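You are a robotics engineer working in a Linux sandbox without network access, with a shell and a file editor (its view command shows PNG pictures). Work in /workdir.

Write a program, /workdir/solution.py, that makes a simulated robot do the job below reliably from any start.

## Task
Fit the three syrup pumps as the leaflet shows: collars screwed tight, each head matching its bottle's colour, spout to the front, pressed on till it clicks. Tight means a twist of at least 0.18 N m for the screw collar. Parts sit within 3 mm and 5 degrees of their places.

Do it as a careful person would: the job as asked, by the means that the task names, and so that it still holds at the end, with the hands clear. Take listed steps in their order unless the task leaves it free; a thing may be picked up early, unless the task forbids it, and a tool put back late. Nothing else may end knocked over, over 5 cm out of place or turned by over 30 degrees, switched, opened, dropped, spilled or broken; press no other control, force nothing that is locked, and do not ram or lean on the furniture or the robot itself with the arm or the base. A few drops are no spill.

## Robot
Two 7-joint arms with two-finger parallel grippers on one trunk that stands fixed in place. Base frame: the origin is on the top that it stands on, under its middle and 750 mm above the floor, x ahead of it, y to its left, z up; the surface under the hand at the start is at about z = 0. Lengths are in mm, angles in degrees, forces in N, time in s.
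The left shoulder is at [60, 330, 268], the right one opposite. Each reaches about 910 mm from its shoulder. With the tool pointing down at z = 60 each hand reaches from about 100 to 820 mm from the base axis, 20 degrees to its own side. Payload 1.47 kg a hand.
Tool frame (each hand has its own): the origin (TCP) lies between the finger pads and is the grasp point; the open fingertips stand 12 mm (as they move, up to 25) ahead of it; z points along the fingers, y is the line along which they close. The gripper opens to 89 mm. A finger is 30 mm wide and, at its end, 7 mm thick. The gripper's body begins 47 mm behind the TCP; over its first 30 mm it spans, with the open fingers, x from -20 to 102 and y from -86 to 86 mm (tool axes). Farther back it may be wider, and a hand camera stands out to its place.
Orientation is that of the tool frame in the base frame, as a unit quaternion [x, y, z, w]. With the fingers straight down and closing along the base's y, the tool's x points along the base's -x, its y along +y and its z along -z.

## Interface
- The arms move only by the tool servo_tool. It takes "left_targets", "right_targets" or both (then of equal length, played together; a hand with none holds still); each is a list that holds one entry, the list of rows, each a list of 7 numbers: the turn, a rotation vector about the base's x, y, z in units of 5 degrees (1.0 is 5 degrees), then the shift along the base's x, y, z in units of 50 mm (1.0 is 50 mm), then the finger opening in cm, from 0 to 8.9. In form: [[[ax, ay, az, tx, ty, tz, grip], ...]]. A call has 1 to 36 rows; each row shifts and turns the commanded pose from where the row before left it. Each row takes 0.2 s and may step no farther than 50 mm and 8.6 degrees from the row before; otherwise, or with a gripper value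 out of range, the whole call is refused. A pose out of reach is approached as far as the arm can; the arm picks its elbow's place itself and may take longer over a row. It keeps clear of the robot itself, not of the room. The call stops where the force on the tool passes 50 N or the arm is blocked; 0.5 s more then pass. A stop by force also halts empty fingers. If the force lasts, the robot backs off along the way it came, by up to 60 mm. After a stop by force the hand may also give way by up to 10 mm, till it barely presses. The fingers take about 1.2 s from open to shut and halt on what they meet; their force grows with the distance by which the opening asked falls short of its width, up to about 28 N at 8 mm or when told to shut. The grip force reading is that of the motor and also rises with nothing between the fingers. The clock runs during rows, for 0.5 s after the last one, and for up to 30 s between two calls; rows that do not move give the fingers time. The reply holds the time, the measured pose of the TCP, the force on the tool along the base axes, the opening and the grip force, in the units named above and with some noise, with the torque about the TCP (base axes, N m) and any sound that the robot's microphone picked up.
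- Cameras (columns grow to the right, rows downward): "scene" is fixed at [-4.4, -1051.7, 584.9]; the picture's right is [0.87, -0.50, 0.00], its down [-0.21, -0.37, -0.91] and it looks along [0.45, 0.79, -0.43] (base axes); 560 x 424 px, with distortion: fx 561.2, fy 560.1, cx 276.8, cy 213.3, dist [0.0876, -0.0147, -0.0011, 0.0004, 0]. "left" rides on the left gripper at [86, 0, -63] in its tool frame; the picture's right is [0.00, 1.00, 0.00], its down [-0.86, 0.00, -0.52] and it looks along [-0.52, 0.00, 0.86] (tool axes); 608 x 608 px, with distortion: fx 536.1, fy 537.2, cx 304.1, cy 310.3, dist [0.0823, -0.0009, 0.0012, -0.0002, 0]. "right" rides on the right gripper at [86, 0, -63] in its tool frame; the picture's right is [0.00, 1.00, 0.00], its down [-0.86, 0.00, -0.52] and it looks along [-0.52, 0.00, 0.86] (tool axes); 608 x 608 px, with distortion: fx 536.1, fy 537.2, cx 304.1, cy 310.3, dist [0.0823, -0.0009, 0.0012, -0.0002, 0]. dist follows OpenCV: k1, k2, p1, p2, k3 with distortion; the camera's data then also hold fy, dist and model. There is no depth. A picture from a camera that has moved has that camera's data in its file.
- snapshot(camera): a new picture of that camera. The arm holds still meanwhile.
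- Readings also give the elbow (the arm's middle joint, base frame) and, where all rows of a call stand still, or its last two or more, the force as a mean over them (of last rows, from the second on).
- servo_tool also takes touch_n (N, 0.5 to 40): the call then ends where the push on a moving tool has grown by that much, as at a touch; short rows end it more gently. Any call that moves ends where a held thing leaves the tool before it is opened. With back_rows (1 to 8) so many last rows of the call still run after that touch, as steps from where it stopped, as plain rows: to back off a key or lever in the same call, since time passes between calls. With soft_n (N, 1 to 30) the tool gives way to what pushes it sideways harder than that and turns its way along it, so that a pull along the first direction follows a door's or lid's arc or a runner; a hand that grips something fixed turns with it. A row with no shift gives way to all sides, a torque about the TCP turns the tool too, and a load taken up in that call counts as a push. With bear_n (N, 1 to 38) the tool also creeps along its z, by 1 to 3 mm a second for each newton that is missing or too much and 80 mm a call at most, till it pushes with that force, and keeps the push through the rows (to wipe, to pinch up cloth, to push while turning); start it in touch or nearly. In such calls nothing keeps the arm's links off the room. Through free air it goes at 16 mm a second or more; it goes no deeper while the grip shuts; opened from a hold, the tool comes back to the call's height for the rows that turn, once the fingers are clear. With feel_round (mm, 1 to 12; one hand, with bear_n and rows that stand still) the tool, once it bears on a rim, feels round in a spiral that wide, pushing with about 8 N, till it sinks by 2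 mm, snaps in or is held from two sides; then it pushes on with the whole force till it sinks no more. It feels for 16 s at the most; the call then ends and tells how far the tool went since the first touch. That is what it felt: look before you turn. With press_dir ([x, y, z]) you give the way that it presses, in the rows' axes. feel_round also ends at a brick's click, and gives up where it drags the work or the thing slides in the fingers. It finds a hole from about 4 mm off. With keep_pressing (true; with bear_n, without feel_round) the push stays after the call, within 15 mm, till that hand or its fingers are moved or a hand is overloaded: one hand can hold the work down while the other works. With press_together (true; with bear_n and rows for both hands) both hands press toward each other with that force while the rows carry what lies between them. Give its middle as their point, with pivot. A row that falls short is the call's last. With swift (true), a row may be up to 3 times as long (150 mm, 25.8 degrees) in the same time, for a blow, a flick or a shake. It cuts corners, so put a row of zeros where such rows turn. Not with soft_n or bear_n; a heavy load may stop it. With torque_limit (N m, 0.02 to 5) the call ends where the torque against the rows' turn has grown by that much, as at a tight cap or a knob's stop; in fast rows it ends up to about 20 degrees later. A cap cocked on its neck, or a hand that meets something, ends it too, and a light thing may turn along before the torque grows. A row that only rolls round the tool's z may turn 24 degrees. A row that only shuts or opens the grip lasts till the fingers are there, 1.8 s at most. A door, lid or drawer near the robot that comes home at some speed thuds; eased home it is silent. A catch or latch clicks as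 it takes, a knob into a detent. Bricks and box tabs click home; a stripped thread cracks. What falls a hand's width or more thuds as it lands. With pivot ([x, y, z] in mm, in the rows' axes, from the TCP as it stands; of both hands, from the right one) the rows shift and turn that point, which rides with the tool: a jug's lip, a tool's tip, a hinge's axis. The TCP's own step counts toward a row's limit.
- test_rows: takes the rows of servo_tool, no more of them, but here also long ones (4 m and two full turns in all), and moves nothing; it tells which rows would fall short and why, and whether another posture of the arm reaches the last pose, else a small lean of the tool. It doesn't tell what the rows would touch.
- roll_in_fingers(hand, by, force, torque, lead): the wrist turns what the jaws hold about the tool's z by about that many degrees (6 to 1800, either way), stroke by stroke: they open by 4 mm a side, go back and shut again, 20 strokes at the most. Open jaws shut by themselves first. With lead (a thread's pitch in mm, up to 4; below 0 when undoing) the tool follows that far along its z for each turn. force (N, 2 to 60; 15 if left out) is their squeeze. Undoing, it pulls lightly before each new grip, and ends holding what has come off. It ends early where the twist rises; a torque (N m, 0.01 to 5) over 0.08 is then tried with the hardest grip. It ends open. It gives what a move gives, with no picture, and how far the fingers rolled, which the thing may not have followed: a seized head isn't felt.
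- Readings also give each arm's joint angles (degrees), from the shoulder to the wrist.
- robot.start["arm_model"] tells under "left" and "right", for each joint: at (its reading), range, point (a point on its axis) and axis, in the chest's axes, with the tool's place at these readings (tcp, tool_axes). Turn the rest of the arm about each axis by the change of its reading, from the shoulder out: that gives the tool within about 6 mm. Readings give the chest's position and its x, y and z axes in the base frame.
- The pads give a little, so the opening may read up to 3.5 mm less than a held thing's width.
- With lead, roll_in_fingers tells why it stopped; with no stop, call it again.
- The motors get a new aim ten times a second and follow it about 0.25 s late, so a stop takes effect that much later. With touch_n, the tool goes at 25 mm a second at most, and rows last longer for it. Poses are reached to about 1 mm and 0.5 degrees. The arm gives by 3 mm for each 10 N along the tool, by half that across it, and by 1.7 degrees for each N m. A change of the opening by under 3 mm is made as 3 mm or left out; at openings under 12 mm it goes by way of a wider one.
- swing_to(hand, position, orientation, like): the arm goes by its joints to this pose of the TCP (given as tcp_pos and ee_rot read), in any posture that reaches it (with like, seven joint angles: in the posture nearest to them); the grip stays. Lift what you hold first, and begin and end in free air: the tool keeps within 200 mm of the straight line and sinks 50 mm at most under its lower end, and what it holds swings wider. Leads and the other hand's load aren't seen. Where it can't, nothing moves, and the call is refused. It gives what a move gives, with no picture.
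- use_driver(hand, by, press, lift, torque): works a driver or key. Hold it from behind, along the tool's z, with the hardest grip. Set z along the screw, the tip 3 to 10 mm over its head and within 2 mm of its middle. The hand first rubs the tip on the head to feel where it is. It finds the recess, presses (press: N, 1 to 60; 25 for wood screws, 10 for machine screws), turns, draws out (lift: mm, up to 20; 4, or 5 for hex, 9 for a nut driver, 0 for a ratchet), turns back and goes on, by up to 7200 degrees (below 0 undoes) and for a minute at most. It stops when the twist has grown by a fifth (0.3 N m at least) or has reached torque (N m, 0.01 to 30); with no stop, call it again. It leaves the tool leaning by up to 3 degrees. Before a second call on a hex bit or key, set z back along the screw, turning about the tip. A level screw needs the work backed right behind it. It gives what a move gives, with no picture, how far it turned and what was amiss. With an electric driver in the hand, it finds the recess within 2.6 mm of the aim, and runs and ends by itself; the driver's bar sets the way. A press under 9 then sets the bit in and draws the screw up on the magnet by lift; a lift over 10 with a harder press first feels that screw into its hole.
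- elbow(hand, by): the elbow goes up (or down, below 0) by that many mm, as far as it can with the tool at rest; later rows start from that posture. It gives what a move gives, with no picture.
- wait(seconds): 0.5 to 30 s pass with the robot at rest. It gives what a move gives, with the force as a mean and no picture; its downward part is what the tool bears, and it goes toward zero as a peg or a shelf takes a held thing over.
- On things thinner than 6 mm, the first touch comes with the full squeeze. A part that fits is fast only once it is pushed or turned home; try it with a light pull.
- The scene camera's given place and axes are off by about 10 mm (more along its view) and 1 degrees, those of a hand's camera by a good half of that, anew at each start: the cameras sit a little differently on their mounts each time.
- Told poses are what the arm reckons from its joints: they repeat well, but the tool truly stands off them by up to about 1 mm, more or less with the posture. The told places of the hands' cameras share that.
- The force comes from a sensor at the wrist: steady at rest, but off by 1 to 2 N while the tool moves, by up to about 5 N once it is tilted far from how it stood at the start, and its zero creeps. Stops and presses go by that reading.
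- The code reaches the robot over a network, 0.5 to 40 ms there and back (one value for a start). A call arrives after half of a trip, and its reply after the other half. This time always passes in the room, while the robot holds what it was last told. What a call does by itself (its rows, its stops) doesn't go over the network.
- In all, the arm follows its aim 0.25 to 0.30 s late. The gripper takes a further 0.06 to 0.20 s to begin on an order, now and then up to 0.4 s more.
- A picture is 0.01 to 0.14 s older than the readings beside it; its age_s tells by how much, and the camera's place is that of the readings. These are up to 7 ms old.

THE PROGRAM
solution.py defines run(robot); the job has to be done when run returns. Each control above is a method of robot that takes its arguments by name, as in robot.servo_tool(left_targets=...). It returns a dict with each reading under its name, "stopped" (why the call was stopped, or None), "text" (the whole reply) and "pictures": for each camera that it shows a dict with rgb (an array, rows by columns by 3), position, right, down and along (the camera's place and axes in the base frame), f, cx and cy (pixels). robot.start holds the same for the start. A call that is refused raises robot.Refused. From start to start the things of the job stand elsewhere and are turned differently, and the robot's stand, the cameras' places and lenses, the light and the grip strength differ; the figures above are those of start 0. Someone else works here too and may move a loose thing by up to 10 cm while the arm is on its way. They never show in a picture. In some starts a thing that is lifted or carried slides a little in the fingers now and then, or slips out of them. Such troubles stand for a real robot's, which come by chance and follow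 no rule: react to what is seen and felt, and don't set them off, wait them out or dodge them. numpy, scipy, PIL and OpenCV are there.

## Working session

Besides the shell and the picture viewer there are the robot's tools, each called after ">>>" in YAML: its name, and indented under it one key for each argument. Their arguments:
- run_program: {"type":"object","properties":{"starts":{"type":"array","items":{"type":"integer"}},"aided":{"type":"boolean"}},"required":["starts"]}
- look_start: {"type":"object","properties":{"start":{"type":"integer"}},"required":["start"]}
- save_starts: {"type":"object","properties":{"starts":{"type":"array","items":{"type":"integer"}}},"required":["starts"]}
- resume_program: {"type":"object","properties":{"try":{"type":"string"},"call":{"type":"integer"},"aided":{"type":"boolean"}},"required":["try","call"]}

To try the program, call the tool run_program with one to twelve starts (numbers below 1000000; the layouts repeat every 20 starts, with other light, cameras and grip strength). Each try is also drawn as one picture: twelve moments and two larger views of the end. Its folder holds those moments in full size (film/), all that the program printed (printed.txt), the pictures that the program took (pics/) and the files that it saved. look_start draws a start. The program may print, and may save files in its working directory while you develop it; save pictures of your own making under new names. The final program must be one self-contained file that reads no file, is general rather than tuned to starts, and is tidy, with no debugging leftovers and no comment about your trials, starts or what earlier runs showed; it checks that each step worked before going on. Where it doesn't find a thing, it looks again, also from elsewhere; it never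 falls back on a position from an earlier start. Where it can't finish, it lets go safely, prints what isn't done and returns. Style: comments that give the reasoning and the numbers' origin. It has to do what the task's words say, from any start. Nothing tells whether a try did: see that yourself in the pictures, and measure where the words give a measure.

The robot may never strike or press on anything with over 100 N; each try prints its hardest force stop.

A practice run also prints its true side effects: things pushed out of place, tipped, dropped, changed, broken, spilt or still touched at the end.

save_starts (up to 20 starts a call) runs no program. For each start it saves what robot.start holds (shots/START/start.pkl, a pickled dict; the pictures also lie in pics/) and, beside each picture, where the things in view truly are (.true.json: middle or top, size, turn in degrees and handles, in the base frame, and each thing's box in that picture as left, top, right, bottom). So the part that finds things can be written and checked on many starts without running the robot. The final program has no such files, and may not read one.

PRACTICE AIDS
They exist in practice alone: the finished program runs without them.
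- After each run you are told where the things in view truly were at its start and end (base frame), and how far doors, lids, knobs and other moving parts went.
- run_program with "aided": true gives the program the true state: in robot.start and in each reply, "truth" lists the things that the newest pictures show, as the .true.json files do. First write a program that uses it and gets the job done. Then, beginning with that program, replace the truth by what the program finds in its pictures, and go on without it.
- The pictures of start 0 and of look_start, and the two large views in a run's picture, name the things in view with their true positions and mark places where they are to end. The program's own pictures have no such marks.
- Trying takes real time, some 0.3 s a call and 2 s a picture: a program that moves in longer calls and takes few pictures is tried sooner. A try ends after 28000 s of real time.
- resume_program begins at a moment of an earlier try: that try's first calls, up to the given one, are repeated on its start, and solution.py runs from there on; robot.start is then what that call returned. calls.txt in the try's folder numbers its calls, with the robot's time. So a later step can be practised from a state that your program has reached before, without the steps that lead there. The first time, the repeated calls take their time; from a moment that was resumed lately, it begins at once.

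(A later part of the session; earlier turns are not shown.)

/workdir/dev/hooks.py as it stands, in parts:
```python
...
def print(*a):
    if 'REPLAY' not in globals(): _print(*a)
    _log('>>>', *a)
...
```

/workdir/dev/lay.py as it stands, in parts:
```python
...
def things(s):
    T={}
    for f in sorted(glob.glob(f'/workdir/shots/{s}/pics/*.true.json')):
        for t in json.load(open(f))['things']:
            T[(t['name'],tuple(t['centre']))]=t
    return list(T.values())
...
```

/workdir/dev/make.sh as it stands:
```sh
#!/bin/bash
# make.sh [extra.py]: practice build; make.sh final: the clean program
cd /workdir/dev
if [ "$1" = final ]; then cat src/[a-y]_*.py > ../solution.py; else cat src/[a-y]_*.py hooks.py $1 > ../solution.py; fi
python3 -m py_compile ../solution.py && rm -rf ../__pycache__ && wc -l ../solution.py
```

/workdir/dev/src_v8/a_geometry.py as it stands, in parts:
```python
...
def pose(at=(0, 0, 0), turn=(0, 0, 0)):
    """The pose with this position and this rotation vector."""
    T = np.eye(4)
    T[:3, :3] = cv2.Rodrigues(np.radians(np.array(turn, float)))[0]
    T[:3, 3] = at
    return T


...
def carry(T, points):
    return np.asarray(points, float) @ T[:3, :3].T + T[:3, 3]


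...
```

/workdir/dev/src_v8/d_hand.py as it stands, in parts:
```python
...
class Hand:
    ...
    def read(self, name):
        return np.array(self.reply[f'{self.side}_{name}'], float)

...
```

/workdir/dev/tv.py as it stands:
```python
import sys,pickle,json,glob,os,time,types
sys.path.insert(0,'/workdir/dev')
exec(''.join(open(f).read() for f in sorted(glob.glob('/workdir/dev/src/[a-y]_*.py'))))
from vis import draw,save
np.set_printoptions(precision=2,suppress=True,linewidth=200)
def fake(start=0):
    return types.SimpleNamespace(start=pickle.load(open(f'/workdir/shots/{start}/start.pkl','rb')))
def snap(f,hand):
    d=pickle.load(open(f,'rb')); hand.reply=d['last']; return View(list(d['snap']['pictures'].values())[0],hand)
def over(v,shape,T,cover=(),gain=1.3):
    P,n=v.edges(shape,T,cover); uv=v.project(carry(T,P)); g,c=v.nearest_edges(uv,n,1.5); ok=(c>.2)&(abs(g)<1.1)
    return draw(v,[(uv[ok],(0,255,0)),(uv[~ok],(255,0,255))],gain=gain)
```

>>> resume_program:
  try: "032_start213"
  call: 672
  aided: true

```text
start 213: the program ran to its end; ended at 1621 s after 145 calls; force stops 18, the hardest at 169 N; side effects: none; picture: runs/036_start213/film.png
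truly, at the start (base frame, mm): syrup rack middle [359.0, -103.0, 76.0], turned -90.0 degrees; syrup pump middle [244.0, 127.0, 92.0], turned -90.0 degrees; syrup pump middle [314.0, 127.0, 92.0], turned -90.0 degrees; syrup pump middle [384.0, 127.0, 92.0], turned -90.0 degrees; screw collar middle [219.0, -23.0, 18.0], turned -90.0 degrees; pump head middle [306.0, -342.0, 21.0], turned -147.0 degrees; screw collar middle [219.0, -103.0, 18.0], turned -90.0 degrees; pump head middle [205.0, -374.0, 21.0], turned 9.0 degrees; screw collar middle [219.0, -183.0, 18.0], turned -90.0 degrees; pump head middle [395.0, -345.0, 21.0], turned -30.0 degrees; pump holder middle [314.0, 127.0, 36.0], turned -90.0 degrees; leaflet middle [587.0, -397.0, 133.0], turned -91.0 degrees; short blue board middle [294.0, -103.0, 4.0], turned -90.0 degrees
truly, at the end (base frame, mm): syrup rack middle [359.0, -103.0, 76.0], turned -90.0 degrees; syrup pump middle [359.0, -102.0, 105.0], turned -90.0 degrees; syrup pump middle [360.0, -197.0, 105.0], turned -90.0 degrees; syrup pump middle [359.0, -7.0, 105.0], turned -90.0 degrees; screw collar middle [359.0, -103.0, 140.0], turned -100.0 degrees; pump head middle [341.0, -7.0, 186.0], turned -90.0 degrees; screw collar middle [360.0, -8.0, 140.0], turned -98.0 degrees; pump head middle [340.0, -102.0, 186.0], turned -89.0 degrees; screw collar middle [359.0, -198.0, 140.0], turned -40.0 degrees; pump head middle [309.0, -300.0, 17.0], turned -92.0 degrees; leaflet middle [587.0, -397.0, 133.0], turned -91.0 degrees; short blue board middle [295.0, -103.0, 4.0], turned -90.0 degrees
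tep 1 low 8.3 [0.1 0.1 2.1] ok
(184.5, -104) lean 17 grip 0 step 0.5 low 8.3 [0.6 0.3 3.9] passed its limit at 129 N (t
(184.5, -104) lean 17 grip 22 step 20 low 8.4 [-0.8 -0.2  3.2] passed its limit at 134 N (t
(184.5, -104) lean 17 grip 22 step 20 low 8.3 [0.2 0.6 1.3] ok
(184.5, -104) lean 17 grip 22 step 2 low 8.2 [0.5 0.4 2.5] ok
(184.5, -104) lean 17 grip 50 step 20 low 8.2 [0.6 0.  1.4] ok
(230, -60) lean 17 grip 0 step 20 low 8.3 [0.1 0.6 1.2] passed its limit at 127 N (t
(230, -60) lean 17 grip 0 step 20 low 8.3 [0.2 0.  1.3] passed its limit at 145 N (t
(230, -60) lean 17 grip 0 step 5 low 8.3 [-0.8 -0.4  4. ] passed its limit at 151 N (t
(230, -60) lean 17 grip 0 step 2 low 8.4 [-0.2  0.2  1.2] passed its limit at 121 N (t
(230, -60) lean 17 grip 0 step 1 low 8.1 [ 0.1 -0.3  4.8] passed its limit at 121 N (t
(230, -60) lean 17 grip 0 step 0.5 low 8.2 [-0.8 -1.3  5.9] passed its limit at 110 N (t
(230, -60) lean 17 grip 22 step 20 low 6.8 [-0.6 -0.4  4.9] passed its limit at 122 N (t
(230, -60) lean 17 grip 22 step 20 low 8.1 [0.2 0.5 1.1] passed its limit at 113 N (t
(230, -60) lean 17 grip 22 step 2 low 6.7 [-1.4  0.7  3.4] ok
(230, -60) lean 17 grip 50 step 20 low 5.1 [-1.8 -1.3  9.3] ok
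(230, -60) lean 0 grip 0 step 20 low 8.3 [-0.1  0.1  1. ] passed its limit at 94 N (th
(230, -60) lean 0 grip 0 step 20 low 8.1 [0.1 0.4 1.3] passed its limit at 70 N (th
(230, -60) lean 0 grip 0 step 5 low 8.4 [-3.3 -3.3 23.5] ok
(230, -60) lean 0 grip 0 step 2 low 8.3 [0.1 0.2 1.6] ok
(230, -60) lean 0 grip 0 step 1 low 8.3 [-2.5 -3.3 22.2] ok
(230, -60) lean 0 grip 0 step 0.5 low 8.1 [0.4 0.2 2.5] ok
(230, -60) lean 0 grip 22 step 20 low 8.4 [0.4 0.3 1.7] ok
(230, -60) lean 0 grip 22 step 20 low 8.3 [0.1 0.  1. ] ok
(230, -60) lean 0 grip 22 step 2 low 8.6 [0.1 0.2 1.3] ok
(230, -60) lean 0 grip 50 step 20 low 8.4 [-0.3  0.   1.7] ok
(210, -540) lean 17 grip 0 step 20 low -0.1 [-1.1  1.8  5.3] ok
(210, -540) lean 17 grip 0 step 20 low -0.1 [-2.2  2.   6.2] ok
(210, -540) lean 17 grip 0 step 5 low 0.2 [-1.   2.3  5.7] ok
(210, -540) lean 17 grip 0 step 2 low 0.1 [-0.7  0.4  2.9] ok
(210, -540) lean 17 grip 0 step 1 low -0.0 [-0.4  0.5  2.5] ok
(210, -540) lean 17 grip 0 step 0.5 low -0.1 [-0.2  0.   1.6] ok
(210, -540) lean 17 grip 22 step 20 low 0.5 [-1.8  1.3  6.3] ok
(210, -540) lean 17 grip 22 step 20 low 0.2 [-1.2  2.3  5.8] ok
(210, -540) lean 17 grip 22 step 2 low 0.2 [-0.3  1.2  3.6] ok
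(210, -540) lean 17 grip 50 step 20 low 0.2 [-0.7  2.3  7.6] ok
```

```bash
cd /workdir/dev; grep ">>>" ../runs/$(ls ../runs | tail -1)/log.txt
```

```text
[   0.0|    2] >>> opening 0.0
[1420.2|    7] >>> (184.5, -104) lean 17 grip 0 step 20 low 8.6 [0.4 0.5 1.4] passed its limit at 141 N (t
[1424.1|   12] >>> (184.5, -104) lean 17 grip 0 step 20 low 8.1 [ 0.2 -0.1  0.6] passed its limit at 169 N (t
[1428.1|   16] >>> (184.5, -104) lean 17 grip 0 step 5 low 8.3 [-0.7 -0.2  2.7] passed its limit at 137 N (t
[1431.8|   22] >>> (184.5, -104) lean 17 grip 0 step 2 low 8.4 [0.  0.9 1.1] passed its limit at 155 N (t
[1436.2|   28] >>> (184.5, -104) lean 17 grip 0 step 1 low 8.3 [0.1 0.1 2.1] ok
[1442.2|   36] >>> (184.5, -104) lean 17 grip 0 step 0.5 low 8.3 [0.6 0.3 3.9] passed its limit at 129 N (t
[1447.3|   42] >>> (184.5, -104) lean 17 grip 22 step 20 low 8.4 [-0.8 -0.2  3.2] passed its limit at 134 N (t
[1451.5|   47] >>> (184.5, -104) lean 17 grip 22 step 20 low 8.3 [0.2 0.6 1.3] ok
[1455.2|   52] >>> (184.5, -104) lean 17 grip 22 step 2 low 8.2 [0.5 0.4 2.5] ok
[1460.8|   59] >>> (184.5, -104) lean 17 grip 50 step 20 low 8.2 [0.6 0.  1.4] ok
[1472.3|   70] >>> (230, -60) lean 17 grip 0 step 20 low 8.3 [0.1 0.6 1.2] passed its limit at 127 N (t
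[1476.3|   75] >>> (230, -60) lean 17 grip 0 step 20 low 8.3 [0.2 0.  1.3] passed its limit at 145 N (t
[1480.3|   80] >>> (230, -60) lean 17 grip 0 step 5 low 8.3 [-0.8 -0.4  4. ] passed its limit at 151 N (t
[1484.4|   86] >>> (230, -60) lean 17 grip 0 step 2 low 8.4 [-0.2  0.2  1.2] passed its limit at 121 N (t
[1488.8|   92] >>> (230, -60) lean 17 grip 0 step 1 low 8.1 [ 0.1 -0.3  4.8] passed its limit at 121 N (t
[1496.3|  103] >>> (230, -60) lean 17 grip 0 step 0.5 low 8.2 [-0.8 -1.3  5.9] passed its limit at 110 N (t
[1501.8|  109] >>> (230, -60) lean 17 grip 22 step 20 low 6.8 [-0.6 -0.4  4.9] passed its limit at 122 N (t
[1506.5|  114] >>> (230, -60) lean 17 grip 22 step 20 low 8.1 [0.2 0.5 1.1] passed its limit at 113 N (t
[1510.8|  120] >>> (230, -60) lean 17 grip 22 step 2 low 6.7 [-1.4  0.7  3.4] ok
[1516.2|  126] >>> (230, -60) lean 17 grip 50 step 20 low 5.1 [-1.8 -1.3  9.3] ok
[1529.8|  139] >>> (230, -60) lean 0 grip 0 step 20 low 8.3 [-0.1  0.1  1. ] passed its limit at 94 N (th
[1533.9|  144] >>> (230, -60) lean 0 grip 0 step 20 low 8.1 [0.1 0.4 1.3] passed its limit at 70 N (th
[1537.9|  149] >>> (230, -60) lean 0 grip 0 step 5 low 8.4 [-3.3 -3.3 23.5] ok
[1541.3|  156] >>> (230, -60) lean 0 grip 0 step 2 low 8.3 [0.1 0.2 1.6] ok
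[1546.7|  165] >>> (230, -60) lean 0 grip 0 step 1 low 8.3 [-2.5 -3.3 22.2] ok
[1550.7|  174] >>> (230, -60) lean 0 grip 0 step 0.5 low 8.1 [0.4 0.2 2.5] ok
[1556.0|  180] >>> (230, -60) lean 0 grip 22 step 20 low 8.4 [0.4 0.3 1.7] ok
[1560.0|  184] >>> (230, -60) lean 0 grip 22 step 20 low 8.3 [0.1 0.  1. ] ok
[1563.6|  189] >>> (230, -60) lean 0 grip 22 step 2 low 8.6 [0.1 0.2 1.3] ok
[1569.0|  195] >>> (230, -60) lean 0 grip 50 step 20 low 8.4 [-0.3  0.   1.7] ok
[1581.9|  205] >>> (210, -540) lean 17 grip 0 step 20 low -0.1 [-1.1  1.8  5.3] ok
[1585.8|  208] >>> (210, -540) lean 17 grip 0 step 20 low -0.1 [-2.2  2.   6.2] ok
[1589.8|  211] >>> (210, -540) lean 17 grip 0 step 5 low 0.2 [-1.   2.3  5.7] ok
[1593.2|  213] >>> (210, -540) lean 17 grip 0 step 2 low 0.1 [-0.7  0.4  2.9] ok
[1597.1|  216] >>> (210, -540) lean 17 grip 0 step 1 low -0.0 [-0.4  0.5  2.5] ok
[1602.1|  220] >>> (210, -540) lean 17 grip 0 step 0.5 low -0.1 [-0.2  0.   1.6] ok
[1607.3|  224] >>> (210, -540) lean 17 grip 22 step 20 low 0.5 [-1.8  1.3  6.3] ok
[1611.2|  227] >>> (210, -540) lean 17 grip 22 step 20 low 0.2 [-1.2  2.3  5.8] ok
[1614.6|  229] >>> (210, -540) lean 17 grip 22 step 2 low 0.2 [-0.3  1.2  3.6] ok
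[1620.0|  233] >>> (210, -540) lean 17 grip 50 step 20 low 0.2 [-0.7  2.3  7.6] ok
```

```bash
cd /workdir/dev; ./make.sh final; python3 - <<'EOF'
exec(open('/workdir/dev/tv.py').read())
import lay
for s in range(20):
    th={t['name']:t for t in lay.things(s)}
    b=[t for n,t in th.items() if 'board' in n][0]; h=th['pump holder']
    H=pose((*h['centre'][:2],0),(0,0,h['yaw']+90))
    print(s,carry(inv(H),(*b['centre'][:2],0))[:2].round(), b['yaw']-h['yaw'], b['size'], b['name'], end=' | ' if s%2==0 else '\n')
EOF
```

```text
1556 ../solution.py
0 [ -19. -231.] 0.0 [600.0, 300.0, 8.0] short blue board | 1 [ -19. -230.] 0.0 [600.0, 300.0, 8.0] short blue board
2 [ -21. -229.] 0.0 [600.0, 300.0, 8.0] short blue board | 3 [ -20. -230.] 0.0 [600.0, 300.0, 8.0] short blue board
4 [ -19. -230.] 0.0 [600.0, 300.0, 8.0] short blue board | 5 [ -22. -230.] 0.0 [600.0, 300.0, 8.0] short blue board
6 [ -18. -231.] 0.0 [600.0, 300.0, 8.0] short blue board | 7 [ -20. -230.] 0.0 [600.0, 300.0, 8.0] short blue board
8 [ -20. -230.] 0.0 [600.0, 300.0, 8.0] short blue board | 9 [ -19. -230.] 0.0 [600.0, 300.0, 8.0] short blue board
10 [ -18. -230.] 0.0 [600.0, 300.0, 8.0] short blue board | 11 [ -20. -230.] 0.0 [600.0, 300.0, 8.0] short blue board
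12 [ -20. -230.] 0.0 [600.0, 300.0, 8.0] short blue board | 13 [ -20. -230.] 0.0 [600.0, 300.0, 8.0] short blue board
14 [ -20. -230.] 0.0 [600.0, 300.0, 8.0] short blue board | 15 [ -21. -229.] 0.0 [600.0, 300.0, 8.0] short blue board
16 [ -20. -229.] 0.0 [600.0, 300.0, 8.0] short blue board | 17 [ -20. -230.] 0.0 [600.0, 300.0, 8.0] short blue board
18 [ -20. -230.] 0.0 [600.0, 300.0, 8.0] short blue board | 19 [ -21. -230.] 0.0 [600.0, 300.0, 8.0] short blue board
```

```bash
cd /workdir/dev; ls; wc -l src/*; cat make.sh; cat src/a_geometry.py
```

```text
base.py
dd.py
ed.py
final_v1.py
hooks.py
lay.py
leaf.png
lg.sh
m.png
m004.npy
m2.png
make.sh
mkres.py
mont.py
o1.txt
o2.txt
rights.png
rp.py
rv.py
scenes0.png
scenes1.png
src
src_v1
src_v2
src_v3
src_v4
src_v5
src_v6
src_v7
src_v8
t1.py
t10.py
t11.py
t12.py
t13.py
t14.py
t15.py
t16.py
t17.py
t18.py
t19.py
t2.py
t20.py
t21.py
t22.py
t23.py
t24.py
t25.py
t26.py
t27.py
t28.py
t29.py
t3.py
t30.py
t31.py
t32.py
t33.py
t34.py
t35.py
t4.py
t5.py
t6.py
t7.py
t8.py
t9.py
tv.py
vis.py
x_drop.py
x_hand.py
x_probe.py
x_res.py
x_slip.py
   86 src/a_geometry.py
   87 src/b_shapes.py
  218 src/c_view.py
  175 src/d_hand.py
  379 src/e_station.py
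  611 src/f_job.py
 1556 total
#!/bin/bash
# make.sh [extra.py]: practice build; make.sh final: the clean program
cd /workdir/dev
if [ "$1" = final ]; then cat src/[a-y]_*.py > ../solution.py; else cat src/[a-y]_*.py hooks.py $1 > ../solution.py; fi
python3 -m py_compile ../solution.py && rm -rf ../__pycache__ && wc -l ../solution.py
"""Fit three syrup pumps in the leaflet's order: pumps in, collars tight, heads clicked on.

The right hand does the job; the left arm only gets out of its way. Things are found in the hand
camera's pictures by fitting the edges of their known shapes, and every step is checked by feel
and by sight. When a check fails, the hand puts down what it holds, looks everything over again
and carries on from what it sees, so a part that was moved or dropped is fetched where it is.

Lengths are in mm, angles in degrees, forces in N. A pose is a 4 x 4 matrix, in the base frame
unless said otherwise.
"""
import contextlib
import functools
import itertools
from dataclasses import dataclass

import cv2
import numpy as np
from numpy.linalg import inv, norm
from scipy.ndimage import gaussian_filter, map_coordinates, maximum_filter
from scipy.optimize import least_squares
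from scipy.spatial.transform import Rotation


class Trouble(Exception):
    """A step did not work; the text says what was seen or felt."""


class Refusal(Trouble):
    """The robot turned a move down, and nothing moved."""


# ---------------------------------------------------------------- geometry

def unit(v):
    return v / np.maximum(norm(v, axis=-1, keepdims=True), 1e-9)


def wrap(angle):
    return (angle + 180) % 360 - 180


def pose(at=(0, 0, 0), turn=(0, 0, 0)):
    """The pose with this position and this rotation vector."""
    T = np.eye(4)
    T[:3, :3] = cv2.Rodrigues(np.radians(np.array(turn, float)))[0]
    T[:3, 3] = at
    return T


def up(height):
    return pose((0, 0, height))


def spin(angle):
    return pose(turn=(0, 0, angle))


def carry(T, points):
    return np.asarray(points, float) @ T[:3, :3].T + T[:3, 3]


def turn_of(T):
    """The pose's rotation vector."""
    return Rotation.from_matrix(T[:3, :3]).as_rotvec(degrees=True)


def tilt_of(T):
    """The angle between the pose's z and straight up."""
    return np.degrees(np.arccos(np.clip(T[2, 2], -1, 1)))


def bearing(v):
    """The vector's direction about z, from x."""
    return np.degrees(np.arctan2(v[1], v[0]))


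def circle(count):
    a = np.arange(count) * 2 * np.pi / count
    return np.c_[np.cos(a), np.sin(a), np.zeros(count)]


def downward(yaw, lean=0):
    """The tool pointing down; its camera faces the bearing `yaw` and its fingers lean that way."""
    return spin(yaw) @ pose(turn=(0, 180 - lean, 0))
```

```bash
cd /workdir/dev; cat src/b_shapes.py src/c_view.py
```

```text
# ---------------------------------------------------------------- the things' shapes

class Lathe:
    """A round body about the z axis of `frame`.

    `outline` gives (radius, height) from the bottom up. `rims` are the circles that show as edges
    even where they aren't on the silhouette: those that bound a flat top or underside.
    """

    def __init__(self, outline, rims=(), bore=0, frame=np.eye(4)):
        self.outline, self.rims, self.bore, self.frame = np.array(outline, float), rims, bore, frame

    def hides(self, points):
        """Which points lie inside the body."""
        x, y, z = np.moveaxis(carry(inv(self.frame), points), -1, 0)
        radius = np.interp(z, self.outline[:, 1], self.outline[:, 0], left=0, right=0)
        return (np.hypot(x, y) < radius - 0.2) & (np.hypot(x, y) >= self.bore)

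    def surface(self):
        """Points all over the body."""
        low, high = self.outline[[0, -1], 1]
        heights = np.r_[self.outline[:, 1], np.arange(low, high, 2)]
        radii = np.r_[self.outline[:, 0], np.interp(np.arange(low, high, 2), *self.outline.T[::-1])]
        return carry(self.frame, np.vstack([r * circle(24) + (0, 0, h) for r, h in zip(radii, heights)]))

    def edges(self, eye):
        """Points about 1.5 mm apart on the rims and the silhouette, each with its edge's direction."""
        eye = carry(inv(self.frame), eye)
        points, ways = [], []

        def add_circle(radius, height, where=lambda ring: slice(None)):
            ring = circle(int(4 * radius) + 8)
            ring = ring[where(ring)]
            points.append(ring * radius + (0, 0, height))
            ways.append(np.cross((0, 0, 1), ring))

        for radius, height in self.rims:
            if (eye[2] < height) == (height == self.outline[0, 1]):
                add_circle(radius, height)
        # A corner of the outline is on the silhouette where just one of its two faces is in sight.
        faces = np.vstack([(1, 0), np.diff(self.outline, axis=0), (-1, 0)])
        for (r, h), below, above in zip(self.outline, faces, faces[1:]):
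            add_circle(r, h, lambda ring: np.not_equal(*(dh * (ring @ eye - r) > dr * (eye[2] - h)
                                                         for dr, dh in (below, above))))
        for (r0, h0), (r1, h1) in zip(self.outline, self.outline[1:]):
            if h1 - h0 < 3:
                continue
            # The line of sight grazes a cone this far round from the eye's side.
            graze = (r0 + (r1 - r0) * (eye[2] - h0) / (h1 - h0)) / max(norm(eye[:2]), 1e-6)
            for side in (-1, 1) if abs(graze) < 1 else ():
                a = np.arctan2(eye[1], eye[0]) + side * np.arccos(graze)
                low, high = (np.array([r * np.cos(a), r * np.sin(a), h]) for r, h in ((r0, h0), (r1, h1)))
                line = np.linspace(low, high, int((h1 - h0) / 1.5) + 2)[1:-1]
                points.append(line)
                ways.append(np.tile(unit(high - low), (len(line), 1)))
        return carry(self.frame, np.vstack(points)), np.vstack(ways) @ self.frame[:3, :3].T


def placed(shape, T):
    """A shape is a list of lathes; this is the same shape, moved."""
    return [Lathe(body.outline, body.rims, body.bore, T @ body.frame) for body in shape]


def edges_from(eye, shape, cover=()):
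    """The shape's edge points in sight of the eye, and their directions. `cover` is a further shape that
    may hide them."""
    points, ways = (np.vstack(a) for a in zip(*(body.edges(eye) for body in shape)))
    # Walk from each point toward the eye, in steps finer than any wall, till all of the shape is passed.
    sight = points[:, None] + unit(eye - points)[:, None] * np.arange(0.7, 70, 1.2)[:, None]
    seen = ~np.any([body.hides(sight).any(-1) for body in [*shape, *cover]], axis=0)
    return points[seen], ways[seen]


# The parts' dimensions, as measured in close-ups of the hand camera. The origins are the centres of the
# neck's rim, of the underside of the pump's flange, and of the collar's and the head's top. The spout
# runs along x.
NECK = [Lathe([(18.1, -17.8), (18.1, -15.8), (15.2, -15.8), (15.2, 0)], [(15.2, 0), (12.1, -1.3)], bore=13.3)]
PUMP_TOP = [Lathe([(15, 0), (15, 2.5), (8, 2.5), (8, 16.3), (6.5, 18), (5, 18), (5, 41), (4, 42)],
                  [(15, 2.5), (4, 42)])]
PUMP_BODY = [Lathe([(4, -62), (4, -40), (11.4, -28), (11.4, 0)])]
DIP_TUBE = [Lathe([(4, -118), (4, -62)])]
COLLAR_BODY = [Lathe([(19.5, -20), (19.5, -0.9), (18.6, 0)], [(18.6, 0), (8.55, 0), (19.5, -20), (16.5, -20)])]
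HEAD_BODY = [Lathe([(11, -26), (11, -14), (14, -8), (14, -1.5), (13.2, 0)], [(13.2, 0), (11, -26), (5.3, -26)])]
SPOUT = [Lathe([(3.9, 12), (3.2, 42)], frame=pose((0, 0, -4.5), (0, 90, 0)))]
SPOUT_TIP = [Lathe([(3, 0), (2.9, 9)], frame=pose((44, 0, -5), (0, 145, 0)))]


# ---------------------------------------------------------------- seeing

def edge_field(rgb):
    """Each pixel's edge as a complex number: near 1 in size on an edge, at twice its normal's angle.

    Doubling the angle drops the edge's polarity. Dividing by the strongest gradient nearby, and by
    the picture's own grain, makes faint and strong edges count alike in any light.
    """
    smooth = cv2.GaussianBlur(rgb, (0, 0), 0.8)
    gradient = cv2.Scharr(smooth, -1, 1, 0, scale=1 / 32) + 1j * cv2.Scharr(smooth, -1, 0, 1, scale=1 / 32)
    power = (abs(gradient) ** 2).sum(-1)
    grain = np.percentile(power[power > 0], 35) if power.any() else 1
    return (gradient ** 2).sum(-1) / (cv2.dilate(power, np.ones((3, 3))) + 10 * grain + 1)


def sample(image, pixels):
    return map_coordinates(image, [pixels[..., 1], pixels[..., 0]], order=1)


def level_grid(height, step):
    """Points all over the work area at this height, as an image of x, y and z."""
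    (x0, x1), (y0, y1) = WORK_AREA
    return np.stack(np.meshgrid(np.arange(x0, x1, step), np.arange(y0, y1, step), [height]), -1)[:, :, 0].astype(float)


def peaks_of(score, least):
    """The indices of a map's local maxima, the highest first."""
    peaks = np.argwhere((score == maximum_filter(score, 15)) & (score > least))
    return sorted(map(tuple, peaks), key=lambda peak: -score[peak])


def told_pose(picture):
    """The camera's pose as the robot tells it, with its rounded axes made square again."""
    T = pose(picture['position'])
    T[:3, :3] = np.transpose([picture['right'], picture['down'], picture['along']])
    return pose(T[:3, 3], turn_of(T))


class View:
    """One picture of a hand's camera."""

    def __init__(self, picture, hand):
        self.rgb = picture['rgb'].astype(np.float32)
        self.field = edge_field(self.rgb)
        self.soft_field = gaussian_filter(self.field, 1.2)
        # The picture's axes have more digits than the tool's reading; the place is the reading's,
        # so that what is seen is in the same terms as what is commanded.
        self.tool = pose(hand.tool[:3, 3], turn_of(told_pose(picture) @ inv(hand.told_mount)))
        self.focal = np.array([picture['f'], picture['fy']])
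        self.middle = np.array([picture['cx'], picture['cy']])
        self.lens = picture['dist']
        self.hand, self.opening = hand, hand.opening
        self.clear = np.pad(np.ones(np.subtract(self.field.shape, 8), np.uint8), 4)

    @property
    def camera(self):
        return self.tool @ self.hand.mount

    def project(self, points):
        """The pixels of these points, by OpenCV's lens model."""
        x, y, z = np.moveaxis(carry(inv(self.camera), points), -1, 0)
        x, y = (np.clip(a / np.maximum(z, 1e-3), -2, 2) for a in (x, y))
        k1, k2, p1, p2, k3 = self.lens
        rr = x * x + y * y
        k = 1 + rr * (k1 + rr * (k2 + rr * k3))
        bent = (x * k + 2 * p1 * x * y + p2 * (rr + 2 * x * x), y * k + 2 * p2 * x * y + p1 * (rr + 2 * y * y))
        return np.stack(bent, -1) * self.focal + self.middle

    def blot_out(self, shape, T):
        """From now on, ignore what this shape covers in the picture."""
        for body in shape:
            pixels = self.project(carry(T, body.surface())).round().astype(np.int32)
            cv2.fillConvexPoly(self.clear, cv2.convexHull(pixels), 0)

    def shows(self, points):
        """Which points lie in the picture's clear part and not behind a finger."""
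        inside = sample(self.clear, self.project(points)) > 0
        eye = carry(inv(self.tool), self.camera[:3, 3])
        sight = carry(inv(self.tool), points) - eye + 1e-9
        for low, high in finger_boxes(self.opening):
            a, b = (low - eye) / sight, (high - eye) / sight
            inside &= np.minimum(a, b).max(-1) > np.minimum(np.maximum(a, b).min(-1), 1)
        return inside

    def colour(self, points):
        """The median red, green and blue at these points."""
        pixels = self.project(points)
        return np.array([np.median(sample(self.rgb[..., c], pixels)) for c in range(3)])

    def edges(self, shape, T, cover=()):
        """The edge points that this view shows of `shape` at T (in its own frame), with their
        normals in the picture."""
        points, ways = edges_from(carry(inv(T), self.camera[:3, 3]), shape, cover)
        seen = self.shows(carry(T, points))
        points, ways = points[seen], ways[seen]
        along = unit(self.project(carry(T, points + 0.1 * ways)) - self.project(carry(T, points)))
        return points, along[:, ::-1] * (1, -1)

    def match(self, shape, T, cover=()):
        """How well the picture's edges agree with those of the shape at T, without any fitting."""
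        points, normals = self.edges(shape, T, cover)
        field = sample(self.soft_field, self.project(carry(T, points)))
        return (field @ (normals @ (1, -1j)) ** 2).real / (len(points) + 10)

    def nearest_edges(self, pixels, normals, reach):
        """How far along each normal an edge that runs the same way lies, and how clear it is (0 to 1)."""
        steps = np.arange(-reach - 0.5, reach + 0.6, 0.5)
        field = sample(self.field, pixels[:, None] + steps[:, None] * normals[:, None])
        match = (field * ((normals @ (1, -1j)) ** 2)[:, None]).real
        before, at, after = match[:, :-2], match[:, 1:-1], match[:, 2:]
        peaks = np.where((at >= before) & (at > after), at, 0).clip(0)
        best = np.arange(len(pixels)), (peaks * np.exp(-(steps[1:-1] / reach) ** 2)).argmax(-1)
        between = (after - before)[best] / np.maximum((2 * at - before - after)[best], 1e-6) / 4
        return steps[1:-1][best[1]] + between.clip(-0.25, 0.25), peaks[best]

    def laid_flat(self, grid):
        """The picture's edges as seen from straight above, if all that it shows lay on this level grid."""
        return edge_field(cv2.remap(self.rgb, self.project(grid).astype(np.float32), None, cv2.INTER_LINEAR))

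    def rings(self, height, radii):
        """Where level, concentric circles lie at this height: centres, the clearest first."""
        grid = level_grid(height, 1)
        field = self.laid_flat(grid)
        # A template of edges that run round its middle; the widest ring sought has a radius of 19 mm.
        offset = np.add.outer(1j * np.arange(-22, 23), np.arange(-22, 23))
        band = sum(np.exp(-((abs(offset) - r) / 0.8) ** 2) for r in radii)
        kernel = band * np.exp(2j * np.angle(offset)) / band.sum()
        score = cv2.filter2D(field.real, -1, kernel.real) + cv2.filter2D(field.imag, -1, kernel.imag)
        return [grid[peak] for peak in peaks_of(score, 0.15)[:12]]


class Relief:
    """The edges of several views, laid flat on levels 4 mm apart and averaged. The views agree on an edge
    only on its true level, so a shape can be sought all over the table as if seen from straight above."""

    def __init__(self, views):
        grids = [level_grid(height, 2) for height in range(0, 52, 4)]
        self.grid, total, count = grids[0], 0, 1
        for view in views:
            shown = view.shows(grids[4])
            total = total + np.complex64([view.laid_flat(grid) * shown for grid in grids])
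            count = count + shown
        total = gaussian_filter(total / np.sqrt(count, dtype=np.float32), (0.4, 0.5, 0.5))
        # The margin of 70 cells is for a pump, which reaches 118 mm from its origin.
        self.levels = np.pad(total, ((0, 0), (70, 70), (70, 70)))

    def seek(self, shape, T, turns):
        """Likely poses of a shape that lies as at T, but anywhere and turned by any of these angles."""
        points, ways = (a[::2] for a in edges_from(np.array([0, 0, 1e4]), placed(shape, T)))
        quarters = (points[:, :2] > np.median(points[:, :2], axis=0)) @ (1, 2)
        rows, cols = self.grid.shape[:2]
        best, turned = np.zeros((2, rows, cols), np.float32)
        for turn in turns:
            cells = np.rint(carry(spin(turn), points) / (2, 2, 4) + (70, 70, 0)).astype(int)
            weights = np.complex64(-(carry(spin(turn), ways) @ (1, -1j, 0)) ** 2)
            scores = np.zeros((4, rows, cols), np.float32)
            for (x, y, z), weight, quarter in zip(cells, weights, quarters):
                scores[quarter] += (self.levels[z, y:y + rows, x:x + cols] * weight).real
            # All quarters of the shape must agree; the board's long edges suit only one side of it.
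            score = scores.clip(0).prod(0) ** 0.25 * 4 / abs(weights).sum()
            turned[score > best] = turn
            best = np.maximum(best, score)
        return [(best[peak], pose(self.grid[peak]) @ spin(turned[peak]) @ T) for peak in peaks_of(best, 0.05)[:10]]


def refine(shape, T, views, leeway, cover=(), step=np.zeros(6)):
    """Fit the shape's edges to the pictures' edges, starting from the pose T.

    `leeway` tells how far T may be off: three shifts and three turns in its own frame, 0 for not at all.
    Returns the pose, and the share of the shape's edges that the pictures bear out.
    """
    leeway = np.array(leeway, float)

    def moved(step):
        return T @ pose(*(step * leeway).reshape(2, 3))

    for reach in (4, 3, 2, 1.5, 1.5):       # pixels within which an edge is sought
        now = moved(step)
        slopes, gaps, clarity = [], [], []
        for view in views:
            points, normals = view.edges(shape, now, cover)
            pixels = view.project(carry(now, points))
            gap, clear = view.nearest_edges(pixels, normals, reach)
            slopes.append(np.array([((view.project(carry(moved(step + d), points)) - pixels) * normals).sum(-1)
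                                    for d in np.eye(6) / 100]).T * 100)
            gaps.append(gap)
            clarity.append(clear)
        slopes, gaps, clarity = np.vstack(slopes), np.concatenate(gaps), np.concatenate(clarity)
        if len(gaps) < 20:
            return T, 0.0
        change = np.zeros(6)
        for _ in range(4):
            # Neighbouring points err alike, so each counts as if it were good to only 2 pixels.
            weight = clarity / (1 + (3 * (gaps - slopes @ change) / reach) ** 2) / 2 ** 2
            change = np.linalg.solve(slopes.T * weight @ slopes + np.eye(6), slopes.T * weight @ gaps - step)
        step = step + change
    return moved(step), float(np.mean((clarity > 0.2) & (abs(gaps - slopes @ change) < 1.1)))


def locate(shape, T, views, leeway, cover=()):
    """Like refine, for a pose that may be many pixels off: first narrow down random poses round T."""
    random, leeway = np.random.default_rng(0), np.array(leeway, float)
    edges = [view.edges(shape, T, cover) for view in views]
    steps = np.zeros((1, 6))
    # Each round scatters poses more narrowly round the best of the last, and scores them on sharper edges.
    for spread, blur in ((1, 4), (0.35, 2.5), (0.15, 1.5), (0.06, 1)):
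        steps = random.choice(steps, 1200) + random.normal(0, spread, (1200, 6))
        turns = Rotation.from_rotvec(steps[:, 3:] * leeway[3:], degrees=True).as_matrix()
        score = np.zeros(len(steps))
        for view, (points, normals) in zip(views, edges):
            moved = points[::2] @ turns.transpose(0, 2, 1) + (steps * leeway)[:, None, :3]
            field = sample(gaussian_filter(view.field, blur), view.project(carry(T, moved)))
            score += (field @ (normals[::2] @ (1, -1j)) ** 2).real
        steps = steps[np.argsort(-score)[:15]]
    fits = [refine(shape, T, views, leeway, cover, step) for step in (np.zeros(6), steps[0])]
    return max(fits, key=lambda fit: fit[1])
```

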